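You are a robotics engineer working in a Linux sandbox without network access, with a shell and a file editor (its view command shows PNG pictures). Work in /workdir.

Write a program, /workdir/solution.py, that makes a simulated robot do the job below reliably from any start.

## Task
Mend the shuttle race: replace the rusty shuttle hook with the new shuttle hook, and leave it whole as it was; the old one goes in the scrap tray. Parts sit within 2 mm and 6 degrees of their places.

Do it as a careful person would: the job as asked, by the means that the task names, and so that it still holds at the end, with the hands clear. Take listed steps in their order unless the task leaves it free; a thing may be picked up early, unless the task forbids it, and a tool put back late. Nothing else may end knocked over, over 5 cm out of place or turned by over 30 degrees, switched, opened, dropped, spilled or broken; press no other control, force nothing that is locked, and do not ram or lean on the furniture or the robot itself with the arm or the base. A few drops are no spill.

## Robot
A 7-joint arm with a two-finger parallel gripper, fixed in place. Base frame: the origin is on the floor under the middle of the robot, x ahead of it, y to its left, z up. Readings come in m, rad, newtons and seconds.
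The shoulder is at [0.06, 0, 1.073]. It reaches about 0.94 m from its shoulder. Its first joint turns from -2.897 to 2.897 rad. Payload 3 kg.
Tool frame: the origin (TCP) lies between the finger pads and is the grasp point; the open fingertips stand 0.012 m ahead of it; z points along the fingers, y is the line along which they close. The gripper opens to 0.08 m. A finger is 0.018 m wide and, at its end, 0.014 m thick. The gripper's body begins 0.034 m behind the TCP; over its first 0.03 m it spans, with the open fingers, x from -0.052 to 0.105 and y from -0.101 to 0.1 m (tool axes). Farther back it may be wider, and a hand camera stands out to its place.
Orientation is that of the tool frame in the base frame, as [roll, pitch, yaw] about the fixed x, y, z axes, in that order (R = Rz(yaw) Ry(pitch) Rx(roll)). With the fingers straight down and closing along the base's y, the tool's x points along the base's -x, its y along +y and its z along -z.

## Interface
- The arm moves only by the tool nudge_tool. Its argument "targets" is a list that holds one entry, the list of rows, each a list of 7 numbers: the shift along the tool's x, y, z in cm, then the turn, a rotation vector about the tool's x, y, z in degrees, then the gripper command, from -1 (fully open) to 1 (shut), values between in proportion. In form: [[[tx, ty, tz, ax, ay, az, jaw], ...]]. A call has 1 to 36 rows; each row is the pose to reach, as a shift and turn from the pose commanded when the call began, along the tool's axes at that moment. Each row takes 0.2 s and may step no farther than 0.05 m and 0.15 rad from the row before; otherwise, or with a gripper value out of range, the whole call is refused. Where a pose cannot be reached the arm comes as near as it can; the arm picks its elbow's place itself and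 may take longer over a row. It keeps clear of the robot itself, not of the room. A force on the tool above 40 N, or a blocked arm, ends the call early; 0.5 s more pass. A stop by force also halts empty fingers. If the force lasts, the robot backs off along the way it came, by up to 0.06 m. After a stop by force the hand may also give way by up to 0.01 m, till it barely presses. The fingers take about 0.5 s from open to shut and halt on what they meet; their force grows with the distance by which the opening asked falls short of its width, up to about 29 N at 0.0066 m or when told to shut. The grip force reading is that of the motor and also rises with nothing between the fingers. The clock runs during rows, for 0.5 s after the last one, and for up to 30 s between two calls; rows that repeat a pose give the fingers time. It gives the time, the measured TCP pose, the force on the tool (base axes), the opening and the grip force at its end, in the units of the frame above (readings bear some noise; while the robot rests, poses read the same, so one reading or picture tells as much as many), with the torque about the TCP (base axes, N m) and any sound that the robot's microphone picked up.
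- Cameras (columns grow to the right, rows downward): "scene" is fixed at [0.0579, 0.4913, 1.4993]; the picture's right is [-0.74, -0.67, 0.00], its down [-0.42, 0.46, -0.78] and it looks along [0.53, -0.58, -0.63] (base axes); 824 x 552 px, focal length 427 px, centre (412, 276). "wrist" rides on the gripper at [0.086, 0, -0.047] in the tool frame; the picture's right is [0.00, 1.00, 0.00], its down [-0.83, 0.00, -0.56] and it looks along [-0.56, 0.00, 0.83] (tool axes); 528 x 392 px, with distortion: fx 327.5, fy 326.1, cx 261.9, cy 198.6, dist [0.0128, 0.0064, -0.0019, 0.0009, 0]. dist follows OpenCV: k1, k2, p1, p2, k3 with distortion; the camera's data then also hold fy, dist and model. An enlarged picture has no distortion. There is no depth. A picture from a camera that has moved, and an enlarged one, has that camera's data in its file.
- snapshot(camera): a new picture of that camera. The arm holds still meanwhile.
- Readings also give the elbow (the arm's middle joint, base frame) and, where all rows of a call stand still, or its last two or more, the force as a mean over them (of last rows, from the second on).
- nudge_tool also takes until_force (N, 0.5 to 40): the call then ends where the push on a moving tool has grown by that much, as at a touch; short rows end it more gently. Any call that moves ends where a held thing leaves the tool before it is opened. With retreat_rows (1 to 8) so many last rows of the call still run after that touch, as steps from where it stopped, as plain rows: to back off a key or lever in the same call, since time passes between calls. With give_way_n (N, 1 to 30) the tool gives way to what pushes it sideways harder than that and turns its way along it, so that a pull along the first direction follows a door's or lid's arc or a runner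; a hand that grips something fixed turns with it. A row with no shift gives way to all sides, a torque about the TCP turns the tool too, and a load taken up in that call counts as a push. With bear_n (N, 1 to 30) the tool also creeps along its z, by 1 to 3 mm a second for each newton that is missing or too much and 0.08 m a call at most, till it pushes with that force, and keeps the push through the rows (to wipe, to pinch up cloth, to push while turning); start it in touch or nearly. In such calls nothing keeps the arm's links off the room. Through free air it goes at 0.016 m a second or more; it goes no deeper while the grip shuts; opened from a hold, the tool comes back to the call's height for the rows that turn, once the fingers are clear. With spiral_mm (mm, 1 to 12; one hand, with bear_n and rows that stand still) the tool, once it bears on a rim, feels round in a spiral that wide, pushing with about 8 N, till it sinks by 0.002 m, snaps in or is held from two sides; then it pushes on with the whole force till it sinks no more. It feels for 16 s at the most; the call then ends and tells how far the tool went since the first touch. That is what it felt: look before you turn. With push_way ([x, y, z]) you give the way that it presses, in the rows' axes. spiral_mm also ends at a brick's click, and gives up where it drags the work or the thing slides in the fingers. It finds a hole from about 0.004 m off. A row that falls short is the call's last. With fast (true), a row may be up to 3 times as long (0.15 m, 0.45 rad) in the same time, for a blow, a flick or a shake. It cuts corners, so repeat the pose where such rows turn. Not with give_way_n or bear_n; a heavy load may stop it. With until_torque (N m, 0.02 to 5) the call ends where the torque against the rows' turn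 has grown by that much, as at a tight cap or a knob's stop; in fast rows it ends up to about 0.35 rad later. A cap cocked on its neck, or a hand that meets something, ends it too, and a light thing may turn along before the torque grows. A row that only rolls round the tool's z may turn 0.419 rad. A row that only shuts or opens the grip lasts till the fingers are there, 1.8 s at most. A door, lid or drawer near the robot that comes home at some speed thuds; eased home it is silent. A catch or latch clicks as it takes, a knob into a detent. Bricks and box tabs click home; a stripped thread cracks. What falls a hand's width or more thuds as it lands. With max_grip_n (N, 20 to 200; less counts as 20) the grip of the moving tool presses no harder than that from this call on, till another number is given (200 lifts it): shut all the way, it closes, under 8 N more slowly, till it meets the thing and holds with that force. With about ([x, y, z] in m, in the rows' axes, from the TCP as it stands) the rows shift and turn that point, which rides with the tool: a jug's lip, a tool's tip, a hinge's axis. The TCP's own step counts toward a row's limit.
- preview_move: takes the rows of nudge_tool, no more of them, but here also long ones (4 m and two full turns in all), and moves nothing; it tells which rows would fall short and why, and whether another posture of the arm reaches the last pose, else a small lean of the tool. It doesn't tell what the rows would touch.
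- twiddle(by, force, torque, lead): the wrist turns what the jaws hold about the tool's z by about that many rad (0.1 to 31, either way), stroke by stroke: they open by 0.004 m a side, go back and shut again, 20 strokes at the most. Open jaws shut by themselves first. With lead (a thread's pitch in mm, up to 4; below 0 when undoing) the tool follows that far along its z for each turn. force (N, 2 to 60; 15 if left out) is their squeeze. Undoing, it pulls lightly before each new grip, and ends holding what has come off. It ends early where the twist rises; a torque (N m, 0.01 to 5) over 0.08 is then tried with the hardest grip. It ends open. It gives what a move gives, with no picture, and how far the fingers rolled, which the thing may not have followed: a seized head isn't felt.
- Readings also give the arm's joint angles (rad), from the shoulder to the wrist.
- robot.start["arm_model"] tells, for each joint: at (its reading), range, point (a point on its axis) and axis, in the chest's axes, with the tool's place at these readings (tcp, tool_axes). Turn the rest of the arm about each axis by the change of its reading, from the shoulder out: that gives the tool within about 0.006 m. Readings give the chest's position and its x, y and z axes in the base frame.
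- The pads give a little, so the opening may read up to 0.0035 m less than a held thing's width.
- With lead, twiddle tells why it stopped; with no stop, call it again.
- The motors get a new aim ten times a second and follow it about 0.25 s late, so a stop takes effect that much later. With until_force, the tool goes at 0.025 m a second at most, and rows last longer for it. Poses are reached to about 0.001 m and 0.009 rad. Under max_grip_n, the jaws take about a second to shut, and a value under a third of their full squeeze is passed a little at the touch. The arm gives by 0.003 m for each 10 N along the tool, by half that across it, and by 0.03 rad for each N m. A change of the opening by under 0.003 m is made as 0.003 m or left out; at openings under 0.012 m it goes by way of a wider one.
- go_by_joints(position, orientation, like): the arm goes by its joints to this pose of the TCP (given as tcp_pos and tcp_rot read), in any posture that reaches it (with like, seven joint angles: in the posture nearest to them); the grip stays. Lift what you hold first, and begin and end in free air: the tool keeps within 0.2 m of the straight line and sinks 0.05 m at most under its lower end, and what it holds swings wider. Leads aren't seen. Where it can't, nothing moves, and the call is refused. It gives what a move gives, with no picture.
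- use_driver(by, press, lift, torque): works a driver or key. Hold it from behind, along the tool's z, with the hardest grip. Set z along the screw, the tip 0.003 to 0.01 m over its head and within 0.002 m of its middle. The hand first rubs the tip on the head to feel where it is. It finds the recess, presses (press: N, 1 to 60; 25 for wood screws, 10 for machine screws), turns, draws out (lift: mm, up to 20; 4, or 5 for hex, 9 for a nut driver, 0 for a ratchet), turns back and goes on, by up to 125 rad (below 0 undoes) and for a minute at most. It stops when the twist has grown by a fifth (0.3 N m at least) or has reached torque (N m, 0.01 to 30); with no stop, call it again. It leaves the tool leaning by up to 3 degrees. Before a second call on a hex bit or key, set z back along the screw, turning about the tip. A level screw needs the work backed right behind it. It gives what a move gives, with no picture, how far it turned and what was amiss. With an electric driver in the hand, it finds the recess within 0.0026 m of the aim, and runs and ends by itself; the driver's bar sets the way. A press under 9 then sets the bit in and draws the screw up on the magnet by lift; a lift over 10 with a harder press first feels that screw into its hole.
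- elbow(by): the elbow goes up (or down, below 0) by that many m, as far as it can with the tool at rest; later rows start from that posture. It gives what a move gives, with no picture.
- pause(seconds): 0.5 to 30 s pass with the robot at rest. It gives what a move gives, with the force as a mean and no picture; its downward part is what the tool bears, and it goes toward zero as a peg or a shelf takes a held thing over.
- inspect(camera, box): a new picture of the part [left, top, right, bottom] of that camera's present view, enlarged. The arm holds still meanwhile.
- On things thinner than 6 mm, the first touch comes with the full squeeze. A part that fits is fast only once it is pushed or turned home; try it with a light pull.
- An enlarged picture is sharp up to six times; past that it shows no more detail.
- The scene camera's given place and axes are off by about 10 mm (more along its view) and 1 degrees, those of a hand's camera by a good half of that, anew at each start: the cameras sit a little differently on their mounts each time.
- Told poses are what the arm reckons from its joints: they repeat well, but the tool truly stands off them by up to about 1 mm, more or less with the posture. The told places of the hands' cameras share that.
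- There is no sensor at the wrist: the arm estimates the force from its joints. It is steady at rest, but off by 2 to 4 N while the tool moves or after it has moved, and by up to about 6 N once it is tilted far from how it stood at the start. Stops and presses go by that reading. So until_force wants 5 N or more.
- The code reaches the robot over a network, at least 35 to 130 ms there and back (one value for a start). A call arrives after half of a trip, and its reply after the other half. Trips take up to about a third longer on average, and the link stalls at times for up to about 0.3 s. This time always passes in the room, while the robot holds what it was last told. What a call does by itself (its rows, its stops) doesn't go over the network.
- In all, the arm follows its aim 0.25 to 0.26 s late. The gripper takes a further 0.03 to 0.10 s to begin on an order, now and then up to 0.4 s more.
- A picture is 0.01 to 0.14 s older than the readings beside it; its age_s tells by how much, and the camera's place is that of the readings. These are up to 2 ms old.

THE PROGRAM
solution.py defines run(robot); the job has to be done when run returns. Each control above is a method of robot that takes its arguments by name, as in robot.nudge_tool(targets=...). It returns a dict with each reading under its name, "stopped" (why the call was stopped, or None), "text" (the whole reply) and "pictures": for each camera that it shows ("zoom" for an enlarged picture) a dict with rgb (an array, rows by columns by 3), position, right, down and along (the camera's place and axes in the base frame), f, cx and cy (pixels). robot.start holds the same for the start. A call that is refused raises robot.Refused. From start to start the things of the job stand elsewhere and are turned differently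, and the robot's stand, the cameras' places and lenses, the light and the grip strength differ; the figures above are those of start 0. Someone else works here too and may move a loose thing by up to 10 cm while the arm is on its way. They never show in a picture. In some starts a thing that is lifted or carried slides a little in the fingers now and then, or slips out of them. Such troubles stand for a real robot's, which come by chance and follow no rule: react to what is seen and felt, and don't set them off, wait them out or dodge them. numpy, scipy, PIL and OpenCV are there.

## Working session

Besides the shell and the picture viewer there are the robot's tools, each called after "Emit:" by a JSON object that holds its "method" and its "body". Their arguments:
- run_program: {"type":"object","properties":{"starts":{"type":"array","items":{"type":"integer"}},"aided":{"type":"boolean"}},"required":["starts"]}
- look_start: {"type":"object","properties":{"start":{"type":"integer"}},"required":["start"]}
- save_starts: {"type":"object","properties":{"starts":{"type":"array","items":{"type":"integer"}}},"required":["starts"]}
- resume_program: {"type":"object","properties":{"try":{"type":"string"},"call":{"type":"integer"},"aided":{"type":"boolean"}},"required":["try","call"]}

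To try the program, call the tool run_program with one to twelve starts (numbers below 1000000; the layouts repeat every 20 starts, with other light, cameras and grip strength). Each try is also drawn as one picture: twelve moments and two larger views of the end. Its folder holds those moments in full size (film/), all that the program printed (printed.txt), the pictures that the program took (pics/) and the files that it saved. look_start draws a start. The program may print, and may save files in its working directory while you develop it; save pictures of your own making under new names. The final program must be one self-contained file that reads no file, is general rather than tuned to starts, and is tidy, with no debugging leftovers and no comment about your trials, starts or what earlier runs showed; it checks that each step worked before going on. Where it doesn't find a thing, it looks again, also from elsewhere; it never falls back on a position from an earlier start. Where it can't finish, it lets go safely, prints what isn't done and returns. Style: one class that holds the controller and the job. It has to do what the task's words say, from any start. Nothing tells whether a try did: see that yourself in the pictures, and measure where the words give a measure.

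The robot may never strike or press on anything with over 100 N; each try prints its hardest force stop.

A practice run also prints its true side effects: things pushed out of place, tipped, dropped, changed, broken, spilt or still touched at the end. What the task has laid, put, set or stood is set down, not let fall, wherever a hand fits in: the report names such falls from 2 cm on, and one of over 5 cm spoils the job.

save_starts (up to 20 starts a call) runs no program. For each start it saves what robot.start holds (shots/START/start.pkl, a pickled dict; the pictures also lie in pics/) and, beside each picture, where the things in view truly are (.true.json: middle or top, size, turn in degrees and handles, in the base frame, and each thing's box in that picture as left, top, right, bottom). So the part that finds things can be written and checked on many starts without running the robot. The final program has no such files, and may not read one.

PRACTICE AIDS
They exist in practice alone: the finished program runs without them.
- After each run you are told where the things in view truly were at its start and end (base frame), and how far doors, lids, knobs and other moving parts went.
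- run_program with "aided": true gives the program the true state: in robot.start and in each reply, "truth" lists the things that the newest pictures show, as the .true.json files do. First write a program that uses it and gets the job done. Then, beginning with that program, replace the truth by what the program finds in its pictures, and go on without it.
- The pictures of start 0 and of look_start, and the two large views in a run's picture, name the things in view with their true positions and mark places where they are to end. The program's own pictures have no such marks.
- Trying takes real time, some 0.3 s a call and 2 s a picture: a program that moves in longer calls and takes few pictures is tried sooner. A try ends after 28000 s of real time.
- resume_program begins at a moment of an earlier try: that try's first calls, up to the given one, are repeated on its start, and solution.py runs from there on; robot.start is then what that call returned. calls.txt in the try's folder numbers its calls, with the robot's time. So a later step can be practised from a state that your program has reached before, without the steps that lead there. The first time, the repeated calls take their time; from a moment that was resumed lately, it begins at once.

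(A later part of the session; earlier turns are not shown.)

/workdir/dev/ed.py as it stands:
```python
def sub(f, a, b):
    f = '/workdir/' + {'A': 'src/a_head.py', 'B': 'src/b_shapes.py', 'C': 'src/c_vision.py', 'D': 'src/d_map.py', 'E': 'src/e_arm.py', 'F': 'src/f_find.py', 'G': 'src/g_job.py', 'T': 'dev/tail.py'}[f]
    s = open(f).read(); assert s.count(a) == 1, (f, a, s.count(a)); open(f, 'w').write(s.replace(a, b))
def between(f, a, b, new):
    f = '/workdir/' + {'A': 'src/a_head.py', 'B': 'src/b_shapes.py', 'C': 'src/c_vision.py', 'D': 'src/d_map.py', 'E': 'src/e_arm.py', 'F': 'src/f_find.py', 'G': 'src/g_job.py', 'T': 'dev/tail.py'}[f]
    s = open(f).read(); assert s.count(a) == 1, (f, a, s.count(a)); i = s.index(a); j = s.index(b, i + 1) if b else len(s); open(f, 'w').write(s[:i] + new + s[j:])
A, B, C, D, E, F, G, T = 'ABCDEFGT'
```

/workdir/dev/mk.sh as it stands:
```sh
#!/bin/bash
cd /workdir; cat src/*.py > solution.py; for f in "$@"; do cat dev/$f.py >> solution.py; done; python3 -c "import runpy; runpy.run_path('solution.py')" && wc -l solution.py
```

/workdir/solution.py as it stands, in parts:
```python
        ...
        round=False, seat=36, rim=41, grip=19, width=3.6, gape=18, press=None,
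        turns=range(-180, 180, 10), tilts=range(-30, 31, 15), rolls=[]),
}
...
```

View /workdir/runs/093_start5048/film.png

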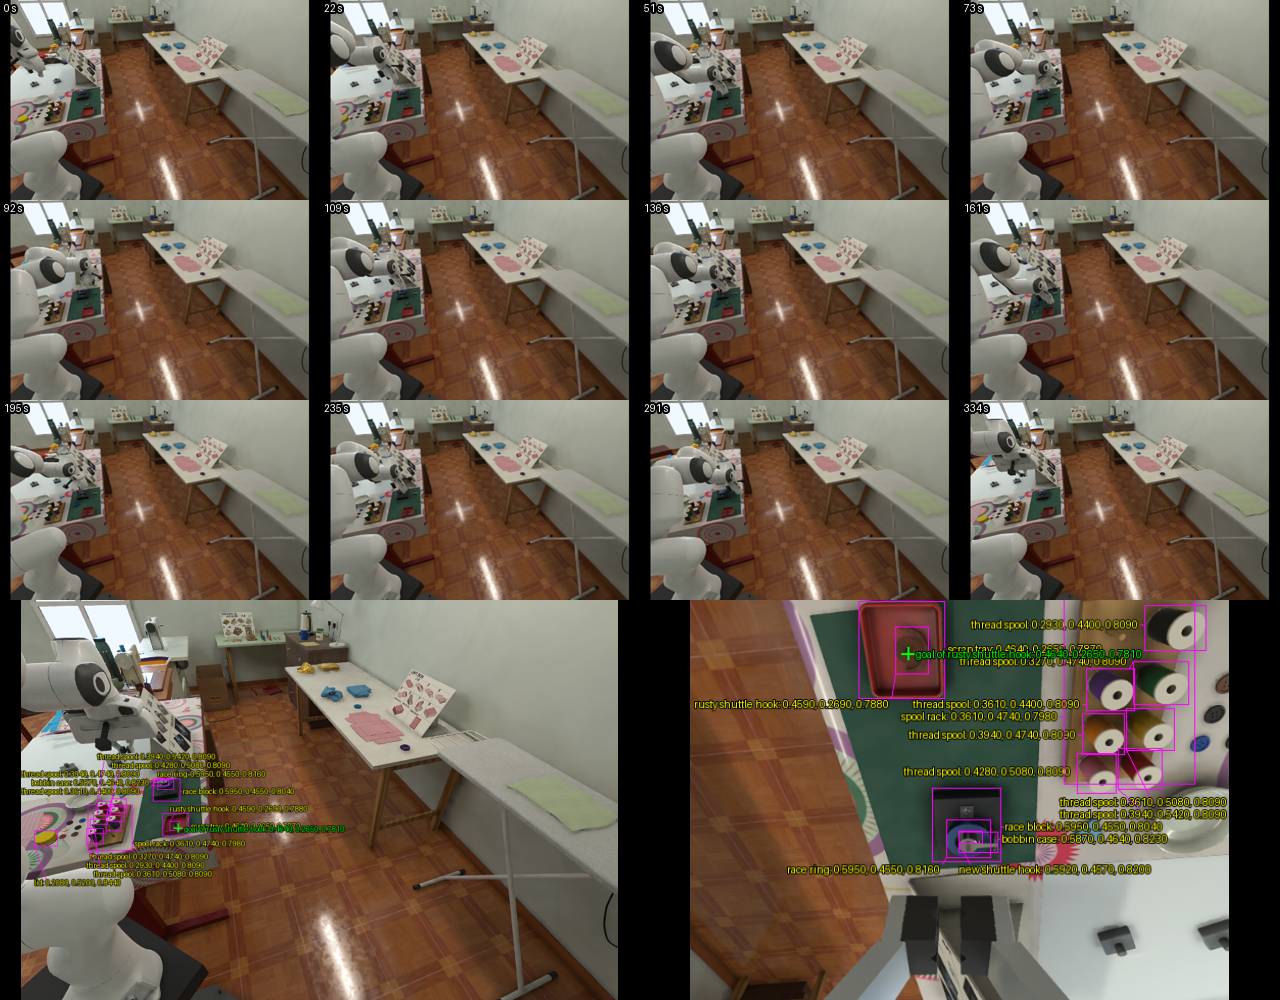

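View /workdir/runs/093_start5054/film.png

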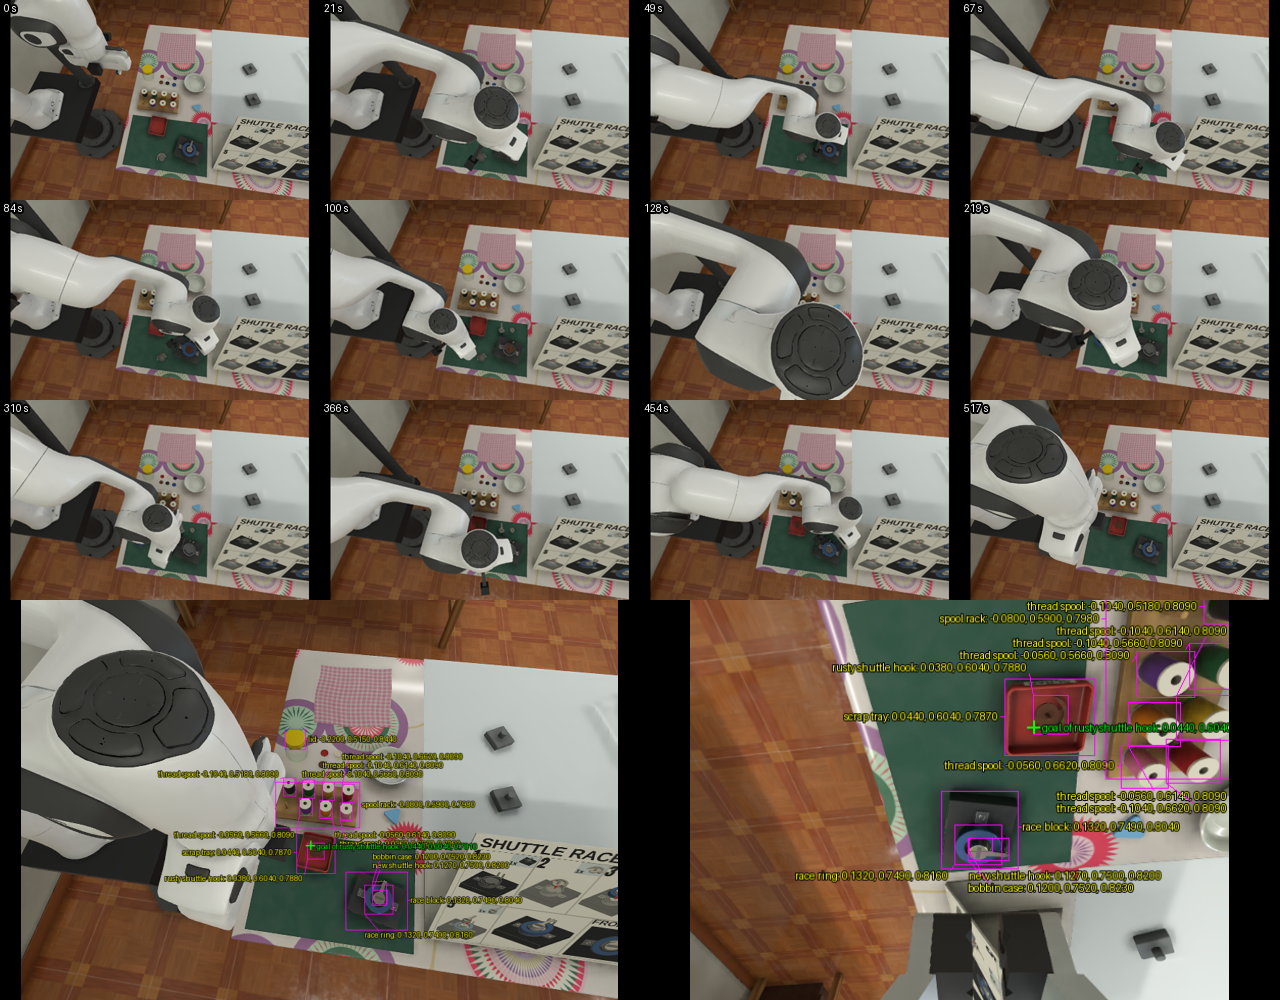

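View /workdir/runs/093_start5050/film.png

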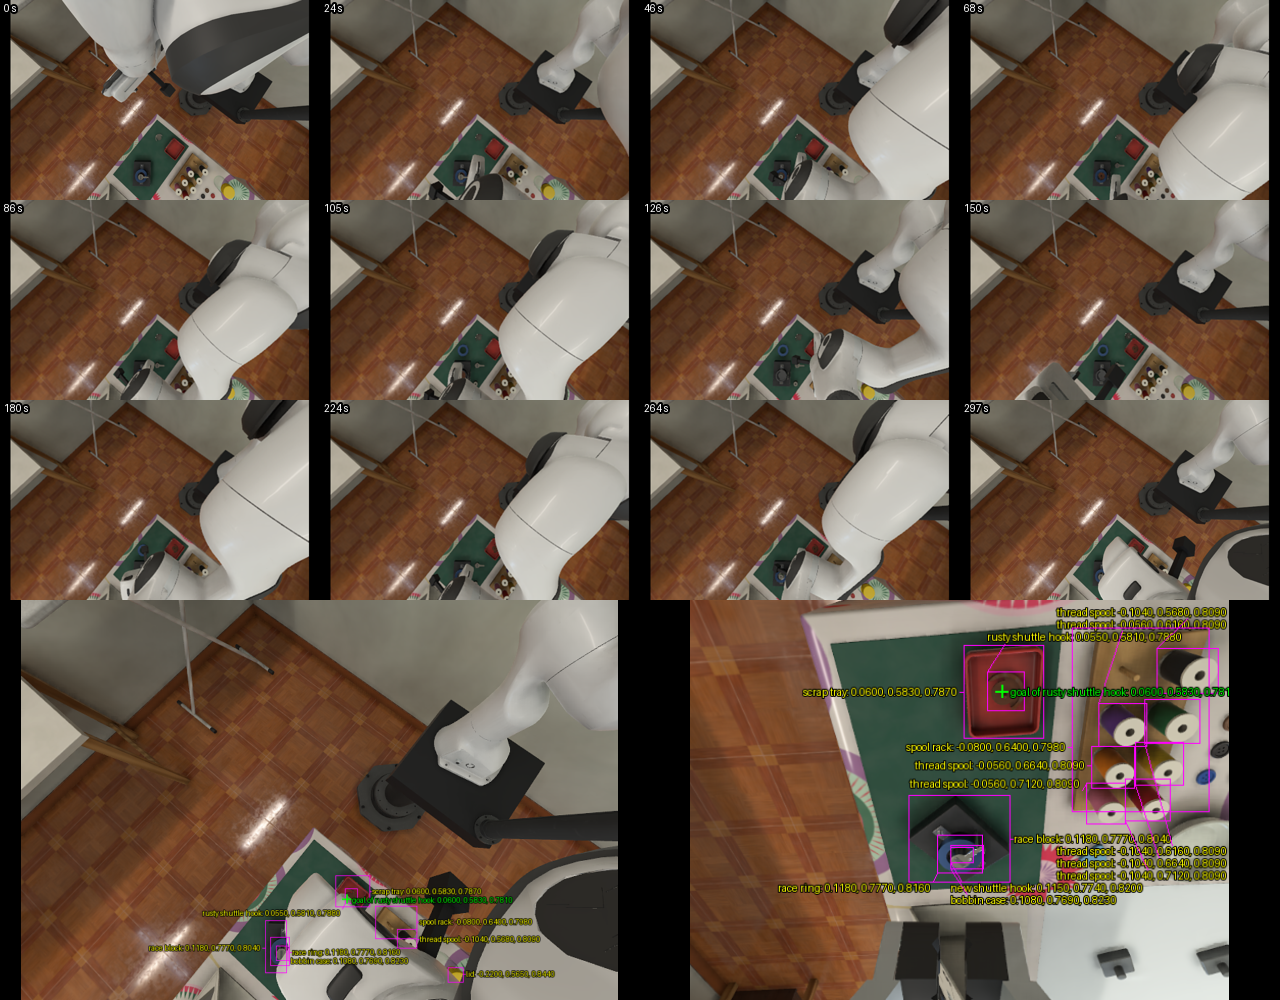

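```bash
cd /workdir; for s in 5048 5050 5054; do echo == $s; ls runs/093_start$s; ls runs/093_start$s/pics | grep png | tr '\n' ' '; cat runs/093_start$s/printed.txt; done; cat dev/mont.py
```

```text
== 5048
calls.txt
film
film.png
pics
printed.txt
solution.py
000_scene.png 000_wrist.png 004_zoom.png 008_zoom.png 010_zoom.png 012_zoom.png 014_zoom.png 017_zoom.png 020_zoom.png 022_zoom.png 024_zoom.png 029_zoom.png 032_zoom.png 038_zoom.png 046_zoom.png 054_zoom.png 056_zoom.png 059_zoom.png 061_zoom.png 067_zoom.png 076_zoom.png 084_zoom.png 090_zoom.png 096_zoom.png 100_zoom.png 109_zoom.png 111_zoom.png 117_zoom.png 123_zoom.png 124_zoom.png 132_zoom.png 134_zoom.png 143_zoom.png 146_zoom.png 148_zoom.png 154_zoom.png 160_zoom.png 162_zoom.png 164_zoom.png 173_zoom.png 175_zoom.png 181_zoom.png 186_zoom.png 189_zoom.png 194_zoom.png 205_zoom.png 210_zoom.png 216_zoom.png 218_zoom.png 220_zoom.png 226_zoom.png 230_zoom.png 236_zoom.png 242_zoom.png 244_zoom.png 246_zoom.png 248_zoom.png 256_zoom.png Setback: the bobbin case slipped out of the fingers.
Setback: the fingers missed the new hook.
The new hook is in, the race is whole again and the rusty hook lies in the scrap tray.
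== 5050
calls.txt
film
film.png
pics
printed.txt
solution.py
000_scene.png 000_wrist.png 005_zoom.png 008_zoom.png 010_zoom.png 013_zoom.png 015_zoom.png 017_zoom.png 020_zoom.png 022_zoom.png 024_zoom.png 026_zoom.png 029_zoom.png 035_zoom.png 040_zoom.png 048_zoom.png 051_zoom.png 057_zoom.png 062_zoom.png 070_zoom.png 072_zoom.png 079_zoom.png 086_zoom.png 094_zoom.png 097_zoom.png 103_zoom.png 108_zoom.png 109_zoom.png 117_zoom.png 121_zoom.png 131_zoom.png 133_zoom.png 136_zoom.png 142_zoom.png 149_zoom.png 151_zoom.png 153_zoom.png 155_zoom.png 162_zoom.png 164_zoom.png 170_zoom.png 177_zoom.png 179_zoom.png 181_zoom.png 183_zoom.png 190_zoom.png 199_zoom.png 203_zoom.png 208_zoom.png 211_zoom.png 216_zoom.png 218_zoom.png 224_zoom.png 228_zoom.png 230_zoom.png 232_zoom.png 238_zoom.png Setback: the fingers missed the new hook.
The new hook is in, the race is whole again and the rusty hook lies in the scrap tray.
== 5054
calls.txt
film
film.png
pics
printed.txt
solution.py
000_scene.png 000_wrist.png 005_zoom.png 008_zoom.png 010_zoom.png 012_zoom.png 015_zoom.png 017_zoom.png 020_zoom.png 022_zoom.png 024_zoom.png 026_zoom.png 029_zoom.png 035_zoom.png 042_zoom.png 050_zoom.png 055_zoom.png 061_zoom.png 070_zoom.png 078_zoom.png 083_zoom.png 089_zoom.png 096_zoom.png 105_zoom.png 107_zoom.png 113_zoom.png 122_zoom.png 124_zoom.png 127_zoom.png 129_zoom.png 132_zoom.png 135_zoom.png 139_zoom.png 141_zoom.png 144_zoom.png 146_zoom.png 149_zoom.png 155_zoom.png 161_zoom.png 162_zoom.png 172_zoom.png 178_zoom.png 183_zoom.png 185_zoom.png 187_zoom.png 193_zoom.png 197_zoom.png 199_zoom.png 201_zoom.png 206_zoom.png 208_zoom.png 214_zoom.png 219_zoom.png 221_zoom.png 223_zoom.png 230_zoom.png 238_zoom.png 242_zoom.png 250_zoom.png 252_zoom.png 254_zoom.png 256_zoom.png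 261_zoom.png 266_zoom.png 271_zoom.png 278_zoom.png 280_zoom.png 282_zoom.png 284_zoom.png 291_zoom.png Setback: the rusty hook slipped out of the fingers.
Setback: the new hook is not where it was.
The new hook is in, the race is whole again and the rusty hook lies in the scrap tray.
import sys,glob,cv2,numpy as np
run,a,b=sys.argv[1],int(sys.argv[2]),int(sys.argv[3])
fs=sorted(glob.glob('/workdir/runs/'+run+'/pics/*zoom.png'))[a:b]
ims=[]
for f in fs:
    im=cv2.resize(cv2.imread(f),(396,294)); cv2.putText(im,f.split('/')[-1][:3],(5,20),0,0.7,(0,255,255),2); ims.append(im)
while len(ims)%4: ims.append(0*ims[0])
cv2.imwrite('/workdir/dev/m.png',np.vstack([np.hstack(ims[i:i+4]) for i in range(0,len(ims),4)]))
```

```bash
cd /workdir; python3 dev/mont.py 093_start5054 22 42; cp dev/m.png dev/a.png; python3 dev/mont.py 093_start5050 27 35; cp dev/m.png dev/b.png; python3 dev/mont.py 093_start5048 28 36
```

```text
(no output)
```

View /workdir/dev/a.png

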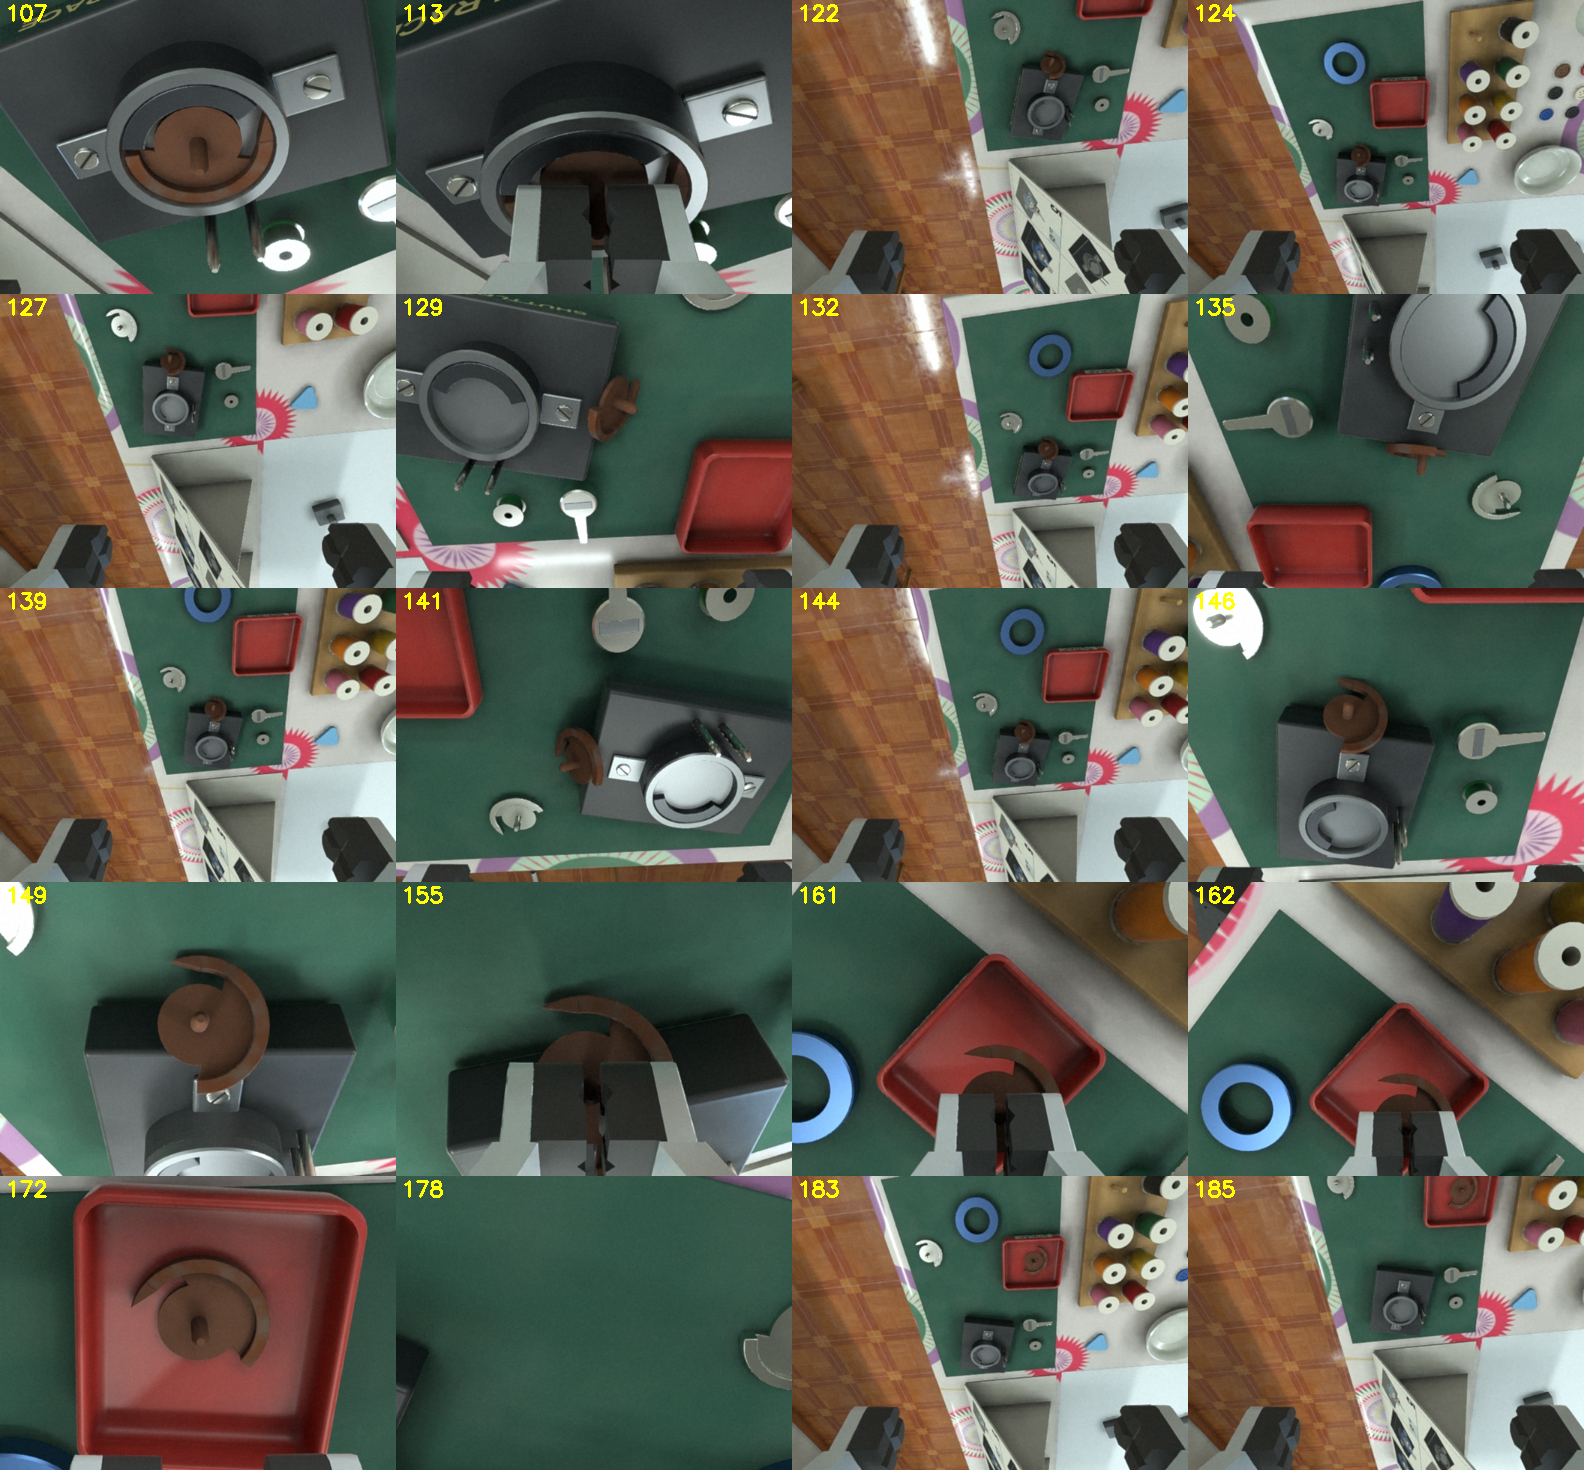

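View /workdir/dev/b.png

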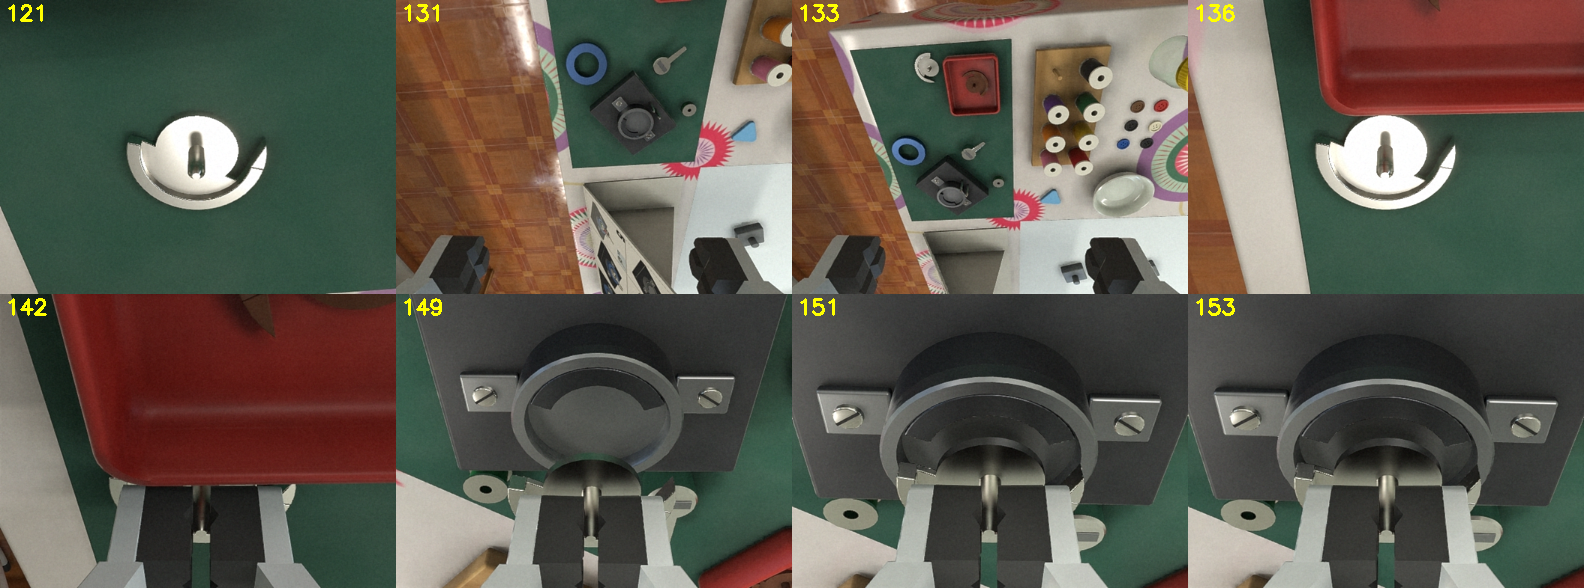

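View /workdir/dev/m.png

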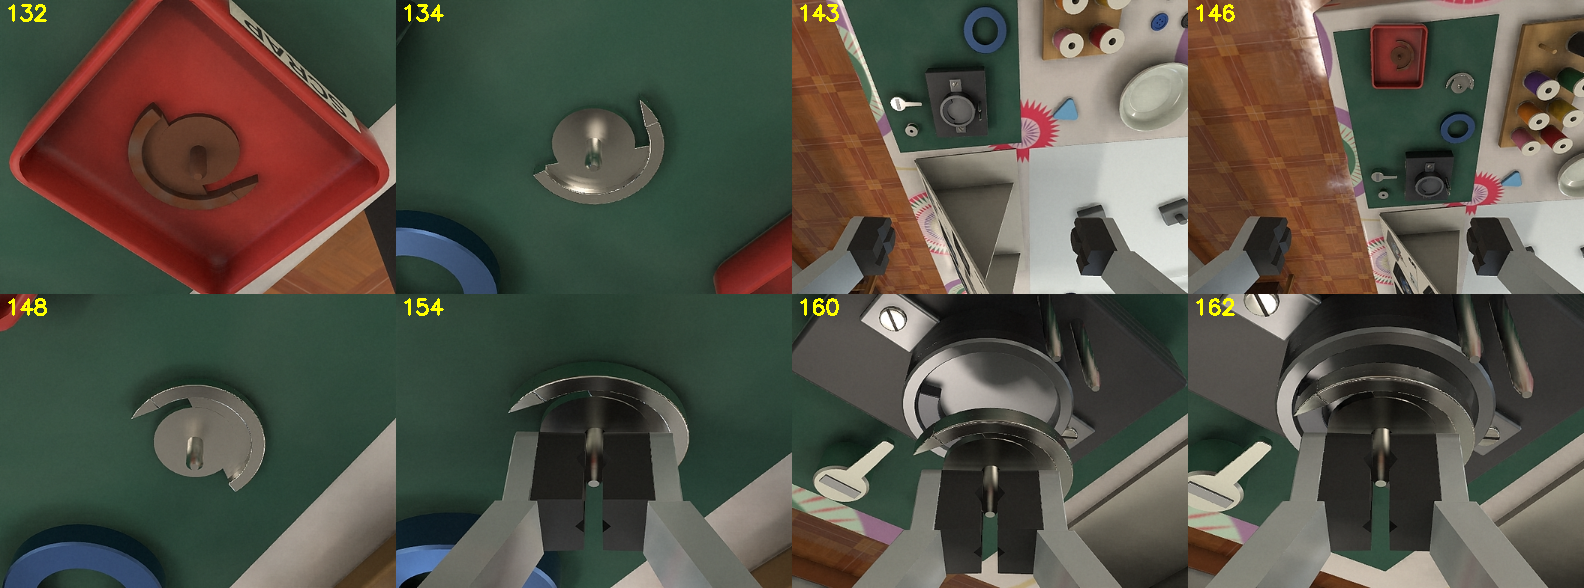

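```bash
cd /workdir; cp solution.py dev/solution_093.py; cd dev; python3 - <<'E'
from ed import *
sub(B, "turns=range(-180, 180, 10), tilts=range(-30, 31, 15)", "turns=range(-180, 180, 10), tilts=range(-45, 46, 15)")
E
cd ..; dev/mk.sh tail; cat dev/ol.py; cat dev/u29.py
```

```text
1518 solution.py
import sys,json; sys.path.insert(0,'/workdir/dev')
from vt import *
def state(run,n):
    """controller and view as at call n"""
    run=W+'runs/'+run+'/'; m=pickle.load(open(run+'meta.pkl','rb')); fs=sorted(glob.glob(run+'pics/*zoom.png'))
    k=[r['n'] for r in m['meta']].index(n); r=m['meta'][k]; f=fs[k]
    j=json.load(open(f[:-4]+'.json')); j['rgb']=np.array(Image.open(f).convert('RGB'))
    s=new(); v=s.view_of(j,r['opening']); v.rgb=j['rgb']; v.truth=r['truth']
    for key in('lens','table','held','grip','at','seated'): setattr(s,key,r[key])
    s.mat,s.free,s.tall=m['mat'],m['free'],m['tall']; s.tool=v.tool; s.opening=r['opening']; s.failed_turns=[]; s.lost=None
    return s,v
def calls(run): return [r['n'] for r in pickle.load(open(W+'runs/'+run+'/meta.pkl','rb'))['meta']]
import vt
src=vt.source().replace("pose[2, 2] > 0.3 and","pose[2, 2] > 0.1 and").replace("turns=range(-162, 180, 36), tilts=range(-60, 61, 10)","turns=range(-162, 180, 36), tilts=range(-75, 76, 15)").replace("for height in (4, 16, 28, 40)","for height in (4, 16, 28, 40, 52)")
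from ol import *
import ol
old=ShuttleRace
ns={}; exec(src,ns); New=ns['ShuttleRace']
for run,lo,hi in (('091_start421',54,120),('091_start416',73,160)):
  for n in [k for k in calls(run) if lo<k<hi]:
    s,v=state(run,n)
    if v.tool[2,3]>1000: continue
    t=v.truth.get('green bobbin'); c=1000*np.array(t['centre'])
    r=70 if v.tool[2,3]>885 else 20
    out=[]
    for cls in (old,New):
        s.__class__=cls; t0=time.time()
        p,m=s.spot_tipped(v,'bobbin',level(c[0]+3,c[1]-3,s.table),r)
        out.append('%s t%.0f m%.2f %.0fs'%(np.round(carried(p,np.array([0,0,6.]))-c),tilt_of(p),m,time.time()-t0))
    print(run[-3:],n,r,t['tilt'],' | '.join(out))
```

Emit:
{"method": "run_program", "body": {"starts": [5054], "aided": true}}

```text
start 5054: the program ran to its end; ended at 1015 s after 430 calls; force stops 0; side effects: none; picture: runs/094_start5054/film.png
truly, at the start (base frame, m): race block middle [0.132, 0.75, 0.804], turned 76.0 degrees; new shuttle hook middle [0.176, 0.637, 0.784], turned 123.0 degrees; race ring middle [0.132, 0.75, 0.816], turned 76.0 degrees; bobbin case middle [0.12, 0.753, 0.823], turned 76.0 degrees; rusty shuttle hook middle [0.128, 0.751, 0.82], turned 76.0 degrees; race scrap top [0.044, 0.604, 0.781], turned -4.0 degrees; thread spool middle [-0.104, 0.518, 0.809], turned -9.0 degrees; lid middle [-0.22, 0.515, 0.844], turned -90.0 degrees; thread spool middle [-0.104, 0.566, 0.809], turned -171.0 degrees; thread spool middle [-0.056, 0.566, 0.809], turned -88.0 degrees; small jar middle [-0.22, 0.515, 0.811], turned -90.0 degrees; thread spool middle [-0.104, 0.614, 0.809], turned -127.0 degrees; thread spool middle [-0.056, 0.614, 0.809], turned -136.0 degrees; spool rack middle [-0.08, 0.59, 0.798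], turned -90.0 degrees; button middle [-0.194, 0.587, 0.777], turned -87.0 degrees; thread spool middle [-0.104, 0.662, 0.809], turned 135.0 degrees
truly, at the end (base frame, m): race block middle [0.132, 0.75, 0.804], turned 76.0 degrees; new shuttle hook middle [0.128, 0.751, 0.82], turned 77.0 degrees; green bobbin middle [0.132, 0.751, 0.821], turned 76.0 degrees; race ring middle [0.132, 0.75, 0.816], turned 75.0 degrees; bobbin case middle [0.056, 0.809, 0.785], turned 86.0 degrees; rusty shuttle hook middle [0.039, 0.606, 0.788], turned 75.0 degrees; race scrap top [0.044, 0.604, 0.781], turned -4.0 degrees; scrap tray middle [0.044, 0.604, 0.787], turned -4.0 degrees; thread spool middle [-0.056, 0.566, 0.809], turned -88.0 degrees; thread spool middle [-0.056, 0.614, 0.809], turned -136.0 degrees; thread spool middle [-0.056, 0.662, 0.809], turned 18.0 degrees; thread spool middle [-0.104, 0.566, 0.809], turned -171.0 degrees; thread spool middle [-0.104, 0.518, 0.809], turned -9.0 degrees; thread spool middle [-0.104, 0.614, 0.809], turned -127.0 degrees; spool rack middle [-0.08, 0.59, 0.798], turned -90.0 degrees; thread spool middle [-0.104, 0.662, 0.809], turned 135.0 degrees
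Setback: the fingers missed the bobbin case.
Setback: the fingers met something over the bobbin case.
Setback: the fingers missed the bobbin case.
Setback: the fingers met something over the bobbin case.
Setback: the fingers met something over the bobbin case.
Setback: the fingers met something over the bobbin case.
Setback: the fingers met something over the bobbin case.
Setback: the fingers met something over the bobbin case.
Setback: the fingers met something over the bobbin case.
Setback: the fingers met something over the bobbin case.
Setback: the fingers met something over the bobbin case.
Setback: the fingers met something over the bobbin case.
Setback: the fingers met something over the bobbin case.
Setback: the fingers met something over the bobbin case.
Setback: the fingers met something over the bobbin case.
Setback: the fingers met something over the bobbin case.
Stopped: the fingers met something over the bobbin case. Not done: bobbin case to the race
calls 430 pics 97 robot s 1015 real s 980
```

```bash
cd /workdir; n=$(grep -n "BRING bobbin case race" runs/094_start5054/log.txt | cut -d: -f1); sed -n "$n,+95p" runs/094_start5054/log.txt | cut -c1-210; grep -n "SET bobbin case" runs/094_start5054/log.txt
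```

```text
180 221.2 BRING bobbin case race
181 222.7    nudge 1 [12.15 18.04  0.07  0.   -0.    0.    0.1 ]  -> [133.7 726.8 877.9] F [2.1, 1.3, 0.1] w 35.8  
182 224.0    nudge 4 [ -0.13  -0.43  17.13  -0.22   0.09 -21.17   0.1 ]  -> [134.3 727.3 860.6] F [1.9, -0.7, 0.6] w 35.8  
183 225.2    nudge 3 [-78.69  27.95  -0.29   0.09  -0.1    0.15   0.1 ]  -> [ 51.8 714.7 860.4] F [1.6, 0.7, 0.4] w 35.8  
184 225.2   look [51.8 714.1 860.6 y-10.7 t0.1]
184 225.2  spot 184 bobbin case 20 [51.7 713.5 775.4 y91.4 t0.0] m 0.73  TRUE [50.3 714.2 777.0 y91.0 t0]
184 225.2 PICK bobbin case [51.6 713.5 794.4 y-10.6 t0.0] turn -12 room 8.7 reach 90.1
185 227.2    nudge 2 [0. 0. 0. 0. 0. 0. 0.]  -> [ 51.4 715.  860.9] F [2.2, -0.1, 1.3] w 39.8  
186 228.6    nudge 4 [ 0.13  0.78 50.6   0.09 -0.08 -0.13  0.  ]  -> [ 51.1 714.9 810. ] F [1.4, -1.5, 1.1] w 39.8  
187 229.9    nudge 4 [ 0.47  0.68 15.7   0.09 -0.08 -0.19  0.  ] feel -> [ 51.8 713.6 794.5] F [2.3, 0.0, 0.5] w 39.8  
188 231.9    nudge 2 [0. 0. 0. 0. 0. 0. 1.]  -> [ 51.8 713.6 795.3] F [1.8, 0.5, 0.2] w 0.0  
189 233.0    nudge 2 [0. 0. 0. 0. 0. 0. 0.]  -> [ 51.8 713.6 795.3] F [1.8, 0.5, 0.2] w 40.0  
189 233.0 PRINT Setback: the fingers missed the bobbin case.
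189 233.0 RECOVER bobbin case
190 234.9    nudge 7 [ -0.    -0.37 -65.63  -0.     0.    -0.     0.  ]  -> [ 51.8 713.5 860.8] F [3.2, 0.1, 0.6] w 40.0  
191 236.1    nudge 2 [ 0.  0.  0.  0.  0.  0. -1.]  -> [ 52.  713.6 860.7] F [2.9, 0.4, 0.3] w 80.0  
192 239.7    nudge 15 [ 149.85   24.83 -227.19   -0.26    0.24   85.64   -1.  ]  -> [ 195.   661.6 1087. ] F [0.5, -0.7, -0.4] w 80.0  
193 239.7   look [195.2 660.9 1087.1 y-96.1 t0.5]
193 239.7  spot 193 block 240 [133.1 748.0 775.9 y75.7 t0.0] m 0.78 rel [-0.2 -0.0 -0.1 y-0.1 t0.0] TRUE [132.0 750.0 777.0 y76.0 t0]
194 242.2    nudge 7 [150.88 131.4    0.12   0.45   0.08   0.34  -1.  ]  -> [  48.5  525.2 1087.3] F [0.8, 1.4, -1.7] w 80.0  
195 242.2   look [48.4 524.8 1087.6 y-96.6 t0.3]
195 242.2  spot 195 block 240 [132.3 748.7 775.8 y75.9 t0.0] m 0.79 rel [0.3 1.0 -0.1 y0.0 t0.0] TRUE [132.0 750.0 777.0 y76.0 t0]
195 242.2  spot 193 tray 240 [135.7 677.0 775.8 y-5.1 t0.0] m 0.00  TRUE [44.0 604.0 777.0 y-4.0 t0]
195 242.2  spot 195 tray 240 [44.6 600.7 775.9 y-4.7 t0.0] m 0.69  TRUE [44.0 604.0 777.0 y-4.0 t0]
195 242.2  spot 193 bobbin case 240 [61.0 801.9 775.8 y87.2 t0.0] m 0.82  TRUE [59.3 804.6 777.0 y88.0 t0]
195 242.2  spot 193 bobbin case 40 [17.1 630.9 779.8 y-79.2 t0.0] m 0.44  TRUE [59.3 804.6 777.0 y88.0 t0]
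195 242.2  spot 193 bobbin case 55 [75.7 788.2 799.8 y91.3 t0.0] m 0.47  TRUE [59.3 804.6 777.0 y88.0 t0]
195 242.2  spot 193 bobbin case 10 [133.3 749.4 813.8 y102.0 t0.0] m 0.54 rel [0.9 -0.8 38.0 y26.1 t0.0] TRUE [59.3 804.6 777.0 y88.0 t0]
195 242.2  spot 193 bobbin case 15 [136.0 742.0 826.8 y102.2 t0.0] m 0.51 rel [-5.6 -5.3 51.0 y26.3 t0.0] TRUE [59.3 804.6 777.0 y88.0 t0]
195 242.2  spot 195 bobbin case 240 [59.8 801.9 775.8 y85.7 t0.0] m 0.78  TRUE [59.3 804.6 777.0 y88.0 t0]
195 242.2  spot 195 bobbin case 40 [13.9 579.7 779.8 y-103.5 t0.0] m 0.47  TRUE [59.3 804.6 777.0 y88.0 t0]
195 242.2  spot 195 bobbin case 55 [109.0 783.2 799.8 y-82.7 t0.0] m 0.54  TRUE [59.3 804.6 777.0 y88.0 t0]
195 242.2  spot 195 bobbin case 10 [130.4 746.5 813.8 y116.9 t0.0] m 0.54 rel [-2.7 1.2 38.0 y41.0 t0.0] TRUE [59.3 804.6 777.0 y88.0 t0]
195 242.2  spot 195 bobbin case 15 [125.9 733.9 826.8 y121.1 t0.0] m 0.50 rel [-15.9 2.5 51.0 y45.2 t0.0] TRUE [59.3 804.6 777.0 y88.0 t0]
196 248.6    nudge 2 [-48.08 -20.9    0.07  -0.    -0.     0.    -1.  ]  -> [  74.2  571.4 1087. ] F [1.8, 0.3, 0.8] w 80.0  
197 253.0    nudge 19 [  -0.93    0.38  224.41   27.82   20.42 -102.93   -1.  ]  -> [ 75.  570.8 862.7] F [3.0, -0.5, 0.7] w 80.0  
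198 255.3    nudge 8 [  21.02 -230.83   11.93   -0.08   -0.08    0.3    -1.  ]  -> [ 62.1 801.8 863.2] F [1.7, -0.6, 0.1] w 80.0  
199 255.3   look [62.6 801.8 864.0 y8.7 t30.1]
199 255.3  spot 199 bobbin case 20 [60.7 803.5 775.8 y88.0 t0.0] m 0.74  TRUE [59.3 804.6 777.0 y88.0 t0]
200 261.1    nudge 3 [27.24 80.62 15.34 -0.   -0.    0.   -1.  ] feel -> [105.1 727.5 864.1] F [3.2, -1.2, 0.6] w 80.0  
201 264.5    nudge 14 [ -0.94   0.15   2.78  23.84 -20.61 -73.71  -1.  ]  -> [105.7 727.7 861.1] F [0.3, -0.2, 0.2] w 80.0  
202 268.6    nudge 3 [ 72.68 -50.22   7.29   0.02   0.16   0.17  -1.  ] feel -> [ 61.5 803.9 861.9] F [2.5, -1.2, 1.1] w 80.0  
203 268.6   look [62.1 803.6 861.8 y85.9 t5.9]
203 268.6  spot 203 bobbin case 20 [60.8 804.0 775.5 y87.5 t0.0] m 0.66  TRUE [59.3 804.6 777.0 y88.0 t0]
203 268.6 PICK bobbin case [60.8 804.0 794.4 y85.9 t6.0] turn 88 room -0.9 reach 20.4
204 272.2    nudge 2 [0. 0. 0. 0. 0. 0. 0.]  -> [ 61.7 803.9 861.9] F [2.5, -1.1, 1.1] w 39.8  
205 274.8    nudge 4 [-4.87 -1.22 51.46  0.04  0.1  -0.06  0.  ] feel -> [ 60.4 805.4 810.3] F [3.7, 0.1, 1.5] w 39.8  
206 276.6    nudge 5 [-2.61  0.2  15.9   0.04  0.1  -0.06  0.  ] feel -> [ 58.6 804.3 798.5] F [0.6, 1.3, 2.7] w 40.0 stopped in row 5: the force on the tool changed by as much as was aske 
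206 276.6 PRINT Setback: the fingers met something over the bobbin case.
206 276.6 RECOVER bobbin case
207 278.5    nudge 7 [  7.05  -0.48 -62.69  -0.    -0.    -0.     0.  ]  -> [ 59.7 803.9 861. ] F [2.3, 0.9, -0.3] w 39.8  
208 279.7    nudge 2 [ 0.  0.  0.  0.  0.  0. -1.]  -> [ 59.7 803.9 861.3] F [2.2, 0.9, -0.3] w 80.0  
209 285.7    nudge 5 [-126.22   42.67  -14.39   -0.     -0.      0.     -1.  ] feel -> [ 93.2 674.1 861.6] F [1.8, -0.2, -0.6] w 80.0  
210 291.0    nudge 24 [  18.72   -0.62 -173.99   -5.91   -1.87  141.04   -1.  ]  -> [  93.4  674.2 1036.5] F [2.6, -0.4, 1.4] w 80.0  
211 293.0    nudge 7 [ -1.39  -0.51 -51.11  -0.21   1.7   41.    -1.  ]  -> [  92.3  674.4 1088.7] F [2.4, 1.1, 0.6] w 80.0  
212 293.7    nudge 1 [ 3.14 17.08  0.93 -0.49 -0.23  0.04 -1.  ]  -> [  75.9  673.1 1087.3] F [1.6, 0.4, -0.8] w 80.0  
213 293.7   look [75.3 672.6 1087.6 y-96.5 t0.3]
213 293.7  spot 213 block 240 [132.4 748.6 775.8 y75.9 t0.0] m 0.81 rel [-0.1 -0.2 -0.1 y0.1 t0.0] TRUE [132.0 750.0 777.0 y76.0 t0]
214 296.2    nudge 7 [ 149.59 -130.16   -1.16    0.12    0.24   -0.1    -1.  ]  -> [ 187.8  510.3 1087.8] F [1.1, 0.7, 0.1] w 80.0  
215 296.2   look [188.0 509.7 1087.9 y-96.4 t0.2]
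215 296.2  spot 215 block 240 [132.7 747.8 775.8 y75.9 t0.0] m 0.75 rel [-0.8 -0.6 -0.0 y-0.0 t0.0] TRUE [132.0 750.0 777.0 y76.0 t0]
215 296.2  spot 213 tray 240 [279.6 839.1 775.8 y0.4 t0.0] m 0.45  TRUE [44.0 604.0 777.0 y-4.0 t0]
215 296.2  spot 215 tray 240 [44.7 600.3 775.8 y-4.4 t0.0] m 0.63  TRUE [44.0 604.0 777.0 y-4.0 t0]
215 296.2  spot 213 bobbin case 240 [62.2 802.9 775.9 y87.8 t0.0] m 0.79  TRUE [61.3 804.6 777.0 y88.0 t0]
215 296.2  spot 213 bobbin case 40 [15.0 631.2 779.8 y-77.6 t0.0] m 0.44  TRUE [61.3 804.6 777.0 y88.0 t0]
215 296.2  spot 213 bobbin case 55 [134.4 753.8 799.8 y-162.7 t0.0] m 0.53 rel [5.5 -0.7 24.0 y121.4 t0.0] TRUE [61.3 804.6 777.0 y88.0 t0]
215 296.2  spot 213 bobbin case 10 [132.8 749.8 813.8 y65.5 t0.0] m 0.54 rel [1.2 -0.1 38.0 y-10.4 t0.0] TRUE [61.3 804.6 777.0 y88.0 t0]
215 296.2  spot 213 bobbin case 15 [132.0 740.5 826.8 y-174.1 t0.0] m 0.52 rel [-8.0 -1.6 51.0 y110.0 t0.0] TRUE [61.3 804.6 777.0 y88.0 t0]
215 296.2  spot 215 bobbin case 240 [63.0 801.8 775.8 y86.3 t0.0] m 0.82  TRUE [61.3 804.6 777.0 y88.0 t0]
215 296.2  spot 215 bobbin case 40 [78.3 627.3 779.8 y-166.7 t0.0] m 0.43  TRUE [61.3 804.6 777.0 y88.0 t0]
215 296.2  spot 215 bobbin case 55 [75.8 779.1 799.9 y94.2 t0.0] m 0.62  TRUE [61.3 804.6 777.0 y88.0 t0]
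215 296.2  spot 215 bobbin case 10 [132.7 745.2 813.8 y144.1 t0.0] m 0.51 rel [-3.3 -1.1 38.0 y68.2 t0.0] TRUE [61.3 804.6 777.0 y88.0 t0]
215 296.2  spot 215 bobbin case 15 [133.6 731.8 826.8 y149.9 t0.0] m 0.47 rel [-16.0 -5.3 51.0 y74.0 t0.0] TRUE [61.3 804.6 777.0 y88.0 t0]
216 301.8    nudge 2 [-47.85  21.07   0.11   0.     0.     0.    -1.  ]  -> [ 171.8  560.3 1087.5] F [2.3, 0.2, 2.1] w 80.0  
217 306.1    nudge 19 [  -0.91   -0.42  224.96   27.56   20.86 -101.92   -1.  ]  -> [172.6 560.6 862.1] F [2.8, 0.0, 1.0] w 80.0  
218 308.5    nudge 9 [ -63.37 -255.4   -34.94   -0.45    0.32    0.13   -1.  ]  -> [ 63.9 802.4 863. ] F [2.4, -1.4, -0.8] w 80.0  
219 308.5   look [64.1 801.9 862.6 y8.4 t30.1]
219 308.5  spot 219 bobbin case 20 [62.9 803.9 775.8 y88.5 t0.0] m 0.73  TRUE [61.3 804.6 777.0 y88.0 t0]
220 314.1    nudge 3 [27.12 80.   16.23  0.   -0.   -0.   -1.  ] feel -> [106.5 727.3 862. ] F [1.9, -0.4, -0.5] w 80.0  
221 317.4    nudge 14 [ -0.14  -0.33   0.58  24.46 -20.18 -74.09  -1.  ]  -> [105.8 727.7 861.3] F [2.1, 1.0, 0.2] w 80.0  
222 321.5    nudge 3 [ 72.98 -48.51   7.39   0.2   -0.02   0.04  -1.  ] feel -> [ 63.3 804.6 861.1] F [1.6, 2.1, -0.4] w 80.0  
223 321.5   look [63.9 804.6 860.8 y85.6 t5.9]
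223 321.5  spot 223 bobbin case 20 [62.8 804.6 775.5 y88.1 t0.0] m 0.67  TRUE [61.3 804.6 777.0 y88.0 t0]
223 321.5 PICK bobbin case [62.8 804.6 794.4 y85.8 t6.0] turn 88 room -1.5 reach 19.8
224 325.0    nudge 2 [0. 0. 0. 0. 0. 0. 0.]  -> [ 63.4 804.6 861. ] F [1.5, 2.1, -0.4] w 39.8  
225 327.6    nudge 4 [-4.87 -0.56 50.34 -0.29  0.1  -0.31  0.  ] feel -> [ 62.1 804.8 810.2] F [2.3, -0.7, 2.9] w 39.8  
226 328.9    nudge 4 [-1.53  0.47 15.69  0.06 -0.42 -0.2   0.  ] feel -> [ 61.  805.3 798.2] F [0.3, 1.3, 7.1] w 40.2  
227 331.1    nudge 2 [0. 0. 0. 0. 0. 0. 1.]  -> [ 66.8 806.7 803.7] F [7.2, -2.7, 12.7] w 15.2  
228 333.3    nudge 2 [0. 0. 0. 0. 0. 0. 0.]  -> [ 66.9 807.3 804.3] F [2.0, 0.6, 0.7] w 39.6  
228 333.3 PRINT Setback: the fingers missed the bobbin case.
228 333.3 RECOVER bobbin case
229 335.0    nudge 6 [  6.     0.09 -56.94   0.    -0.    -0.     0.  ]  -> [ 63.6 805.2 851.8] F [2.0, 1.3, -0.6] w 39.6  
230 336.1    nudge 2 [ 0.  0.  0.  0.  0.  0. -1.]  -> [ 63.  805.2 852.2] F [0.8, 0.5, 0.4] w 79.6  
231 343.9    nudge 7 [-160.9    79.18  -16.83    0.     -0.     -0.     -1.  ] feel -> [131.  639.1 853.1] F [2.0, 0.3, -1.0] w 79.6  
232 349.3    nudge 24 [  18.71    0.71 -180.77   -5.72   -2.1   141.34   -1.  ]  -> [ 131.6  639.2 1034.1] F [1.7, 0.7, 1.4] w 79.6  
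233 351.2    nudge 7 [ -0.22  -0.23 -53.74  -0.39   0.9   40.89  -1.  ]  -> [ 131.6  638.3 1088.8] F [1.2, 0.9, 0.4] w 79.6  
83: 36  43.5 SET bobbin case [52.0 712.0 775.8 y90.8 t0.0] room 10.8 reach 92.3
```

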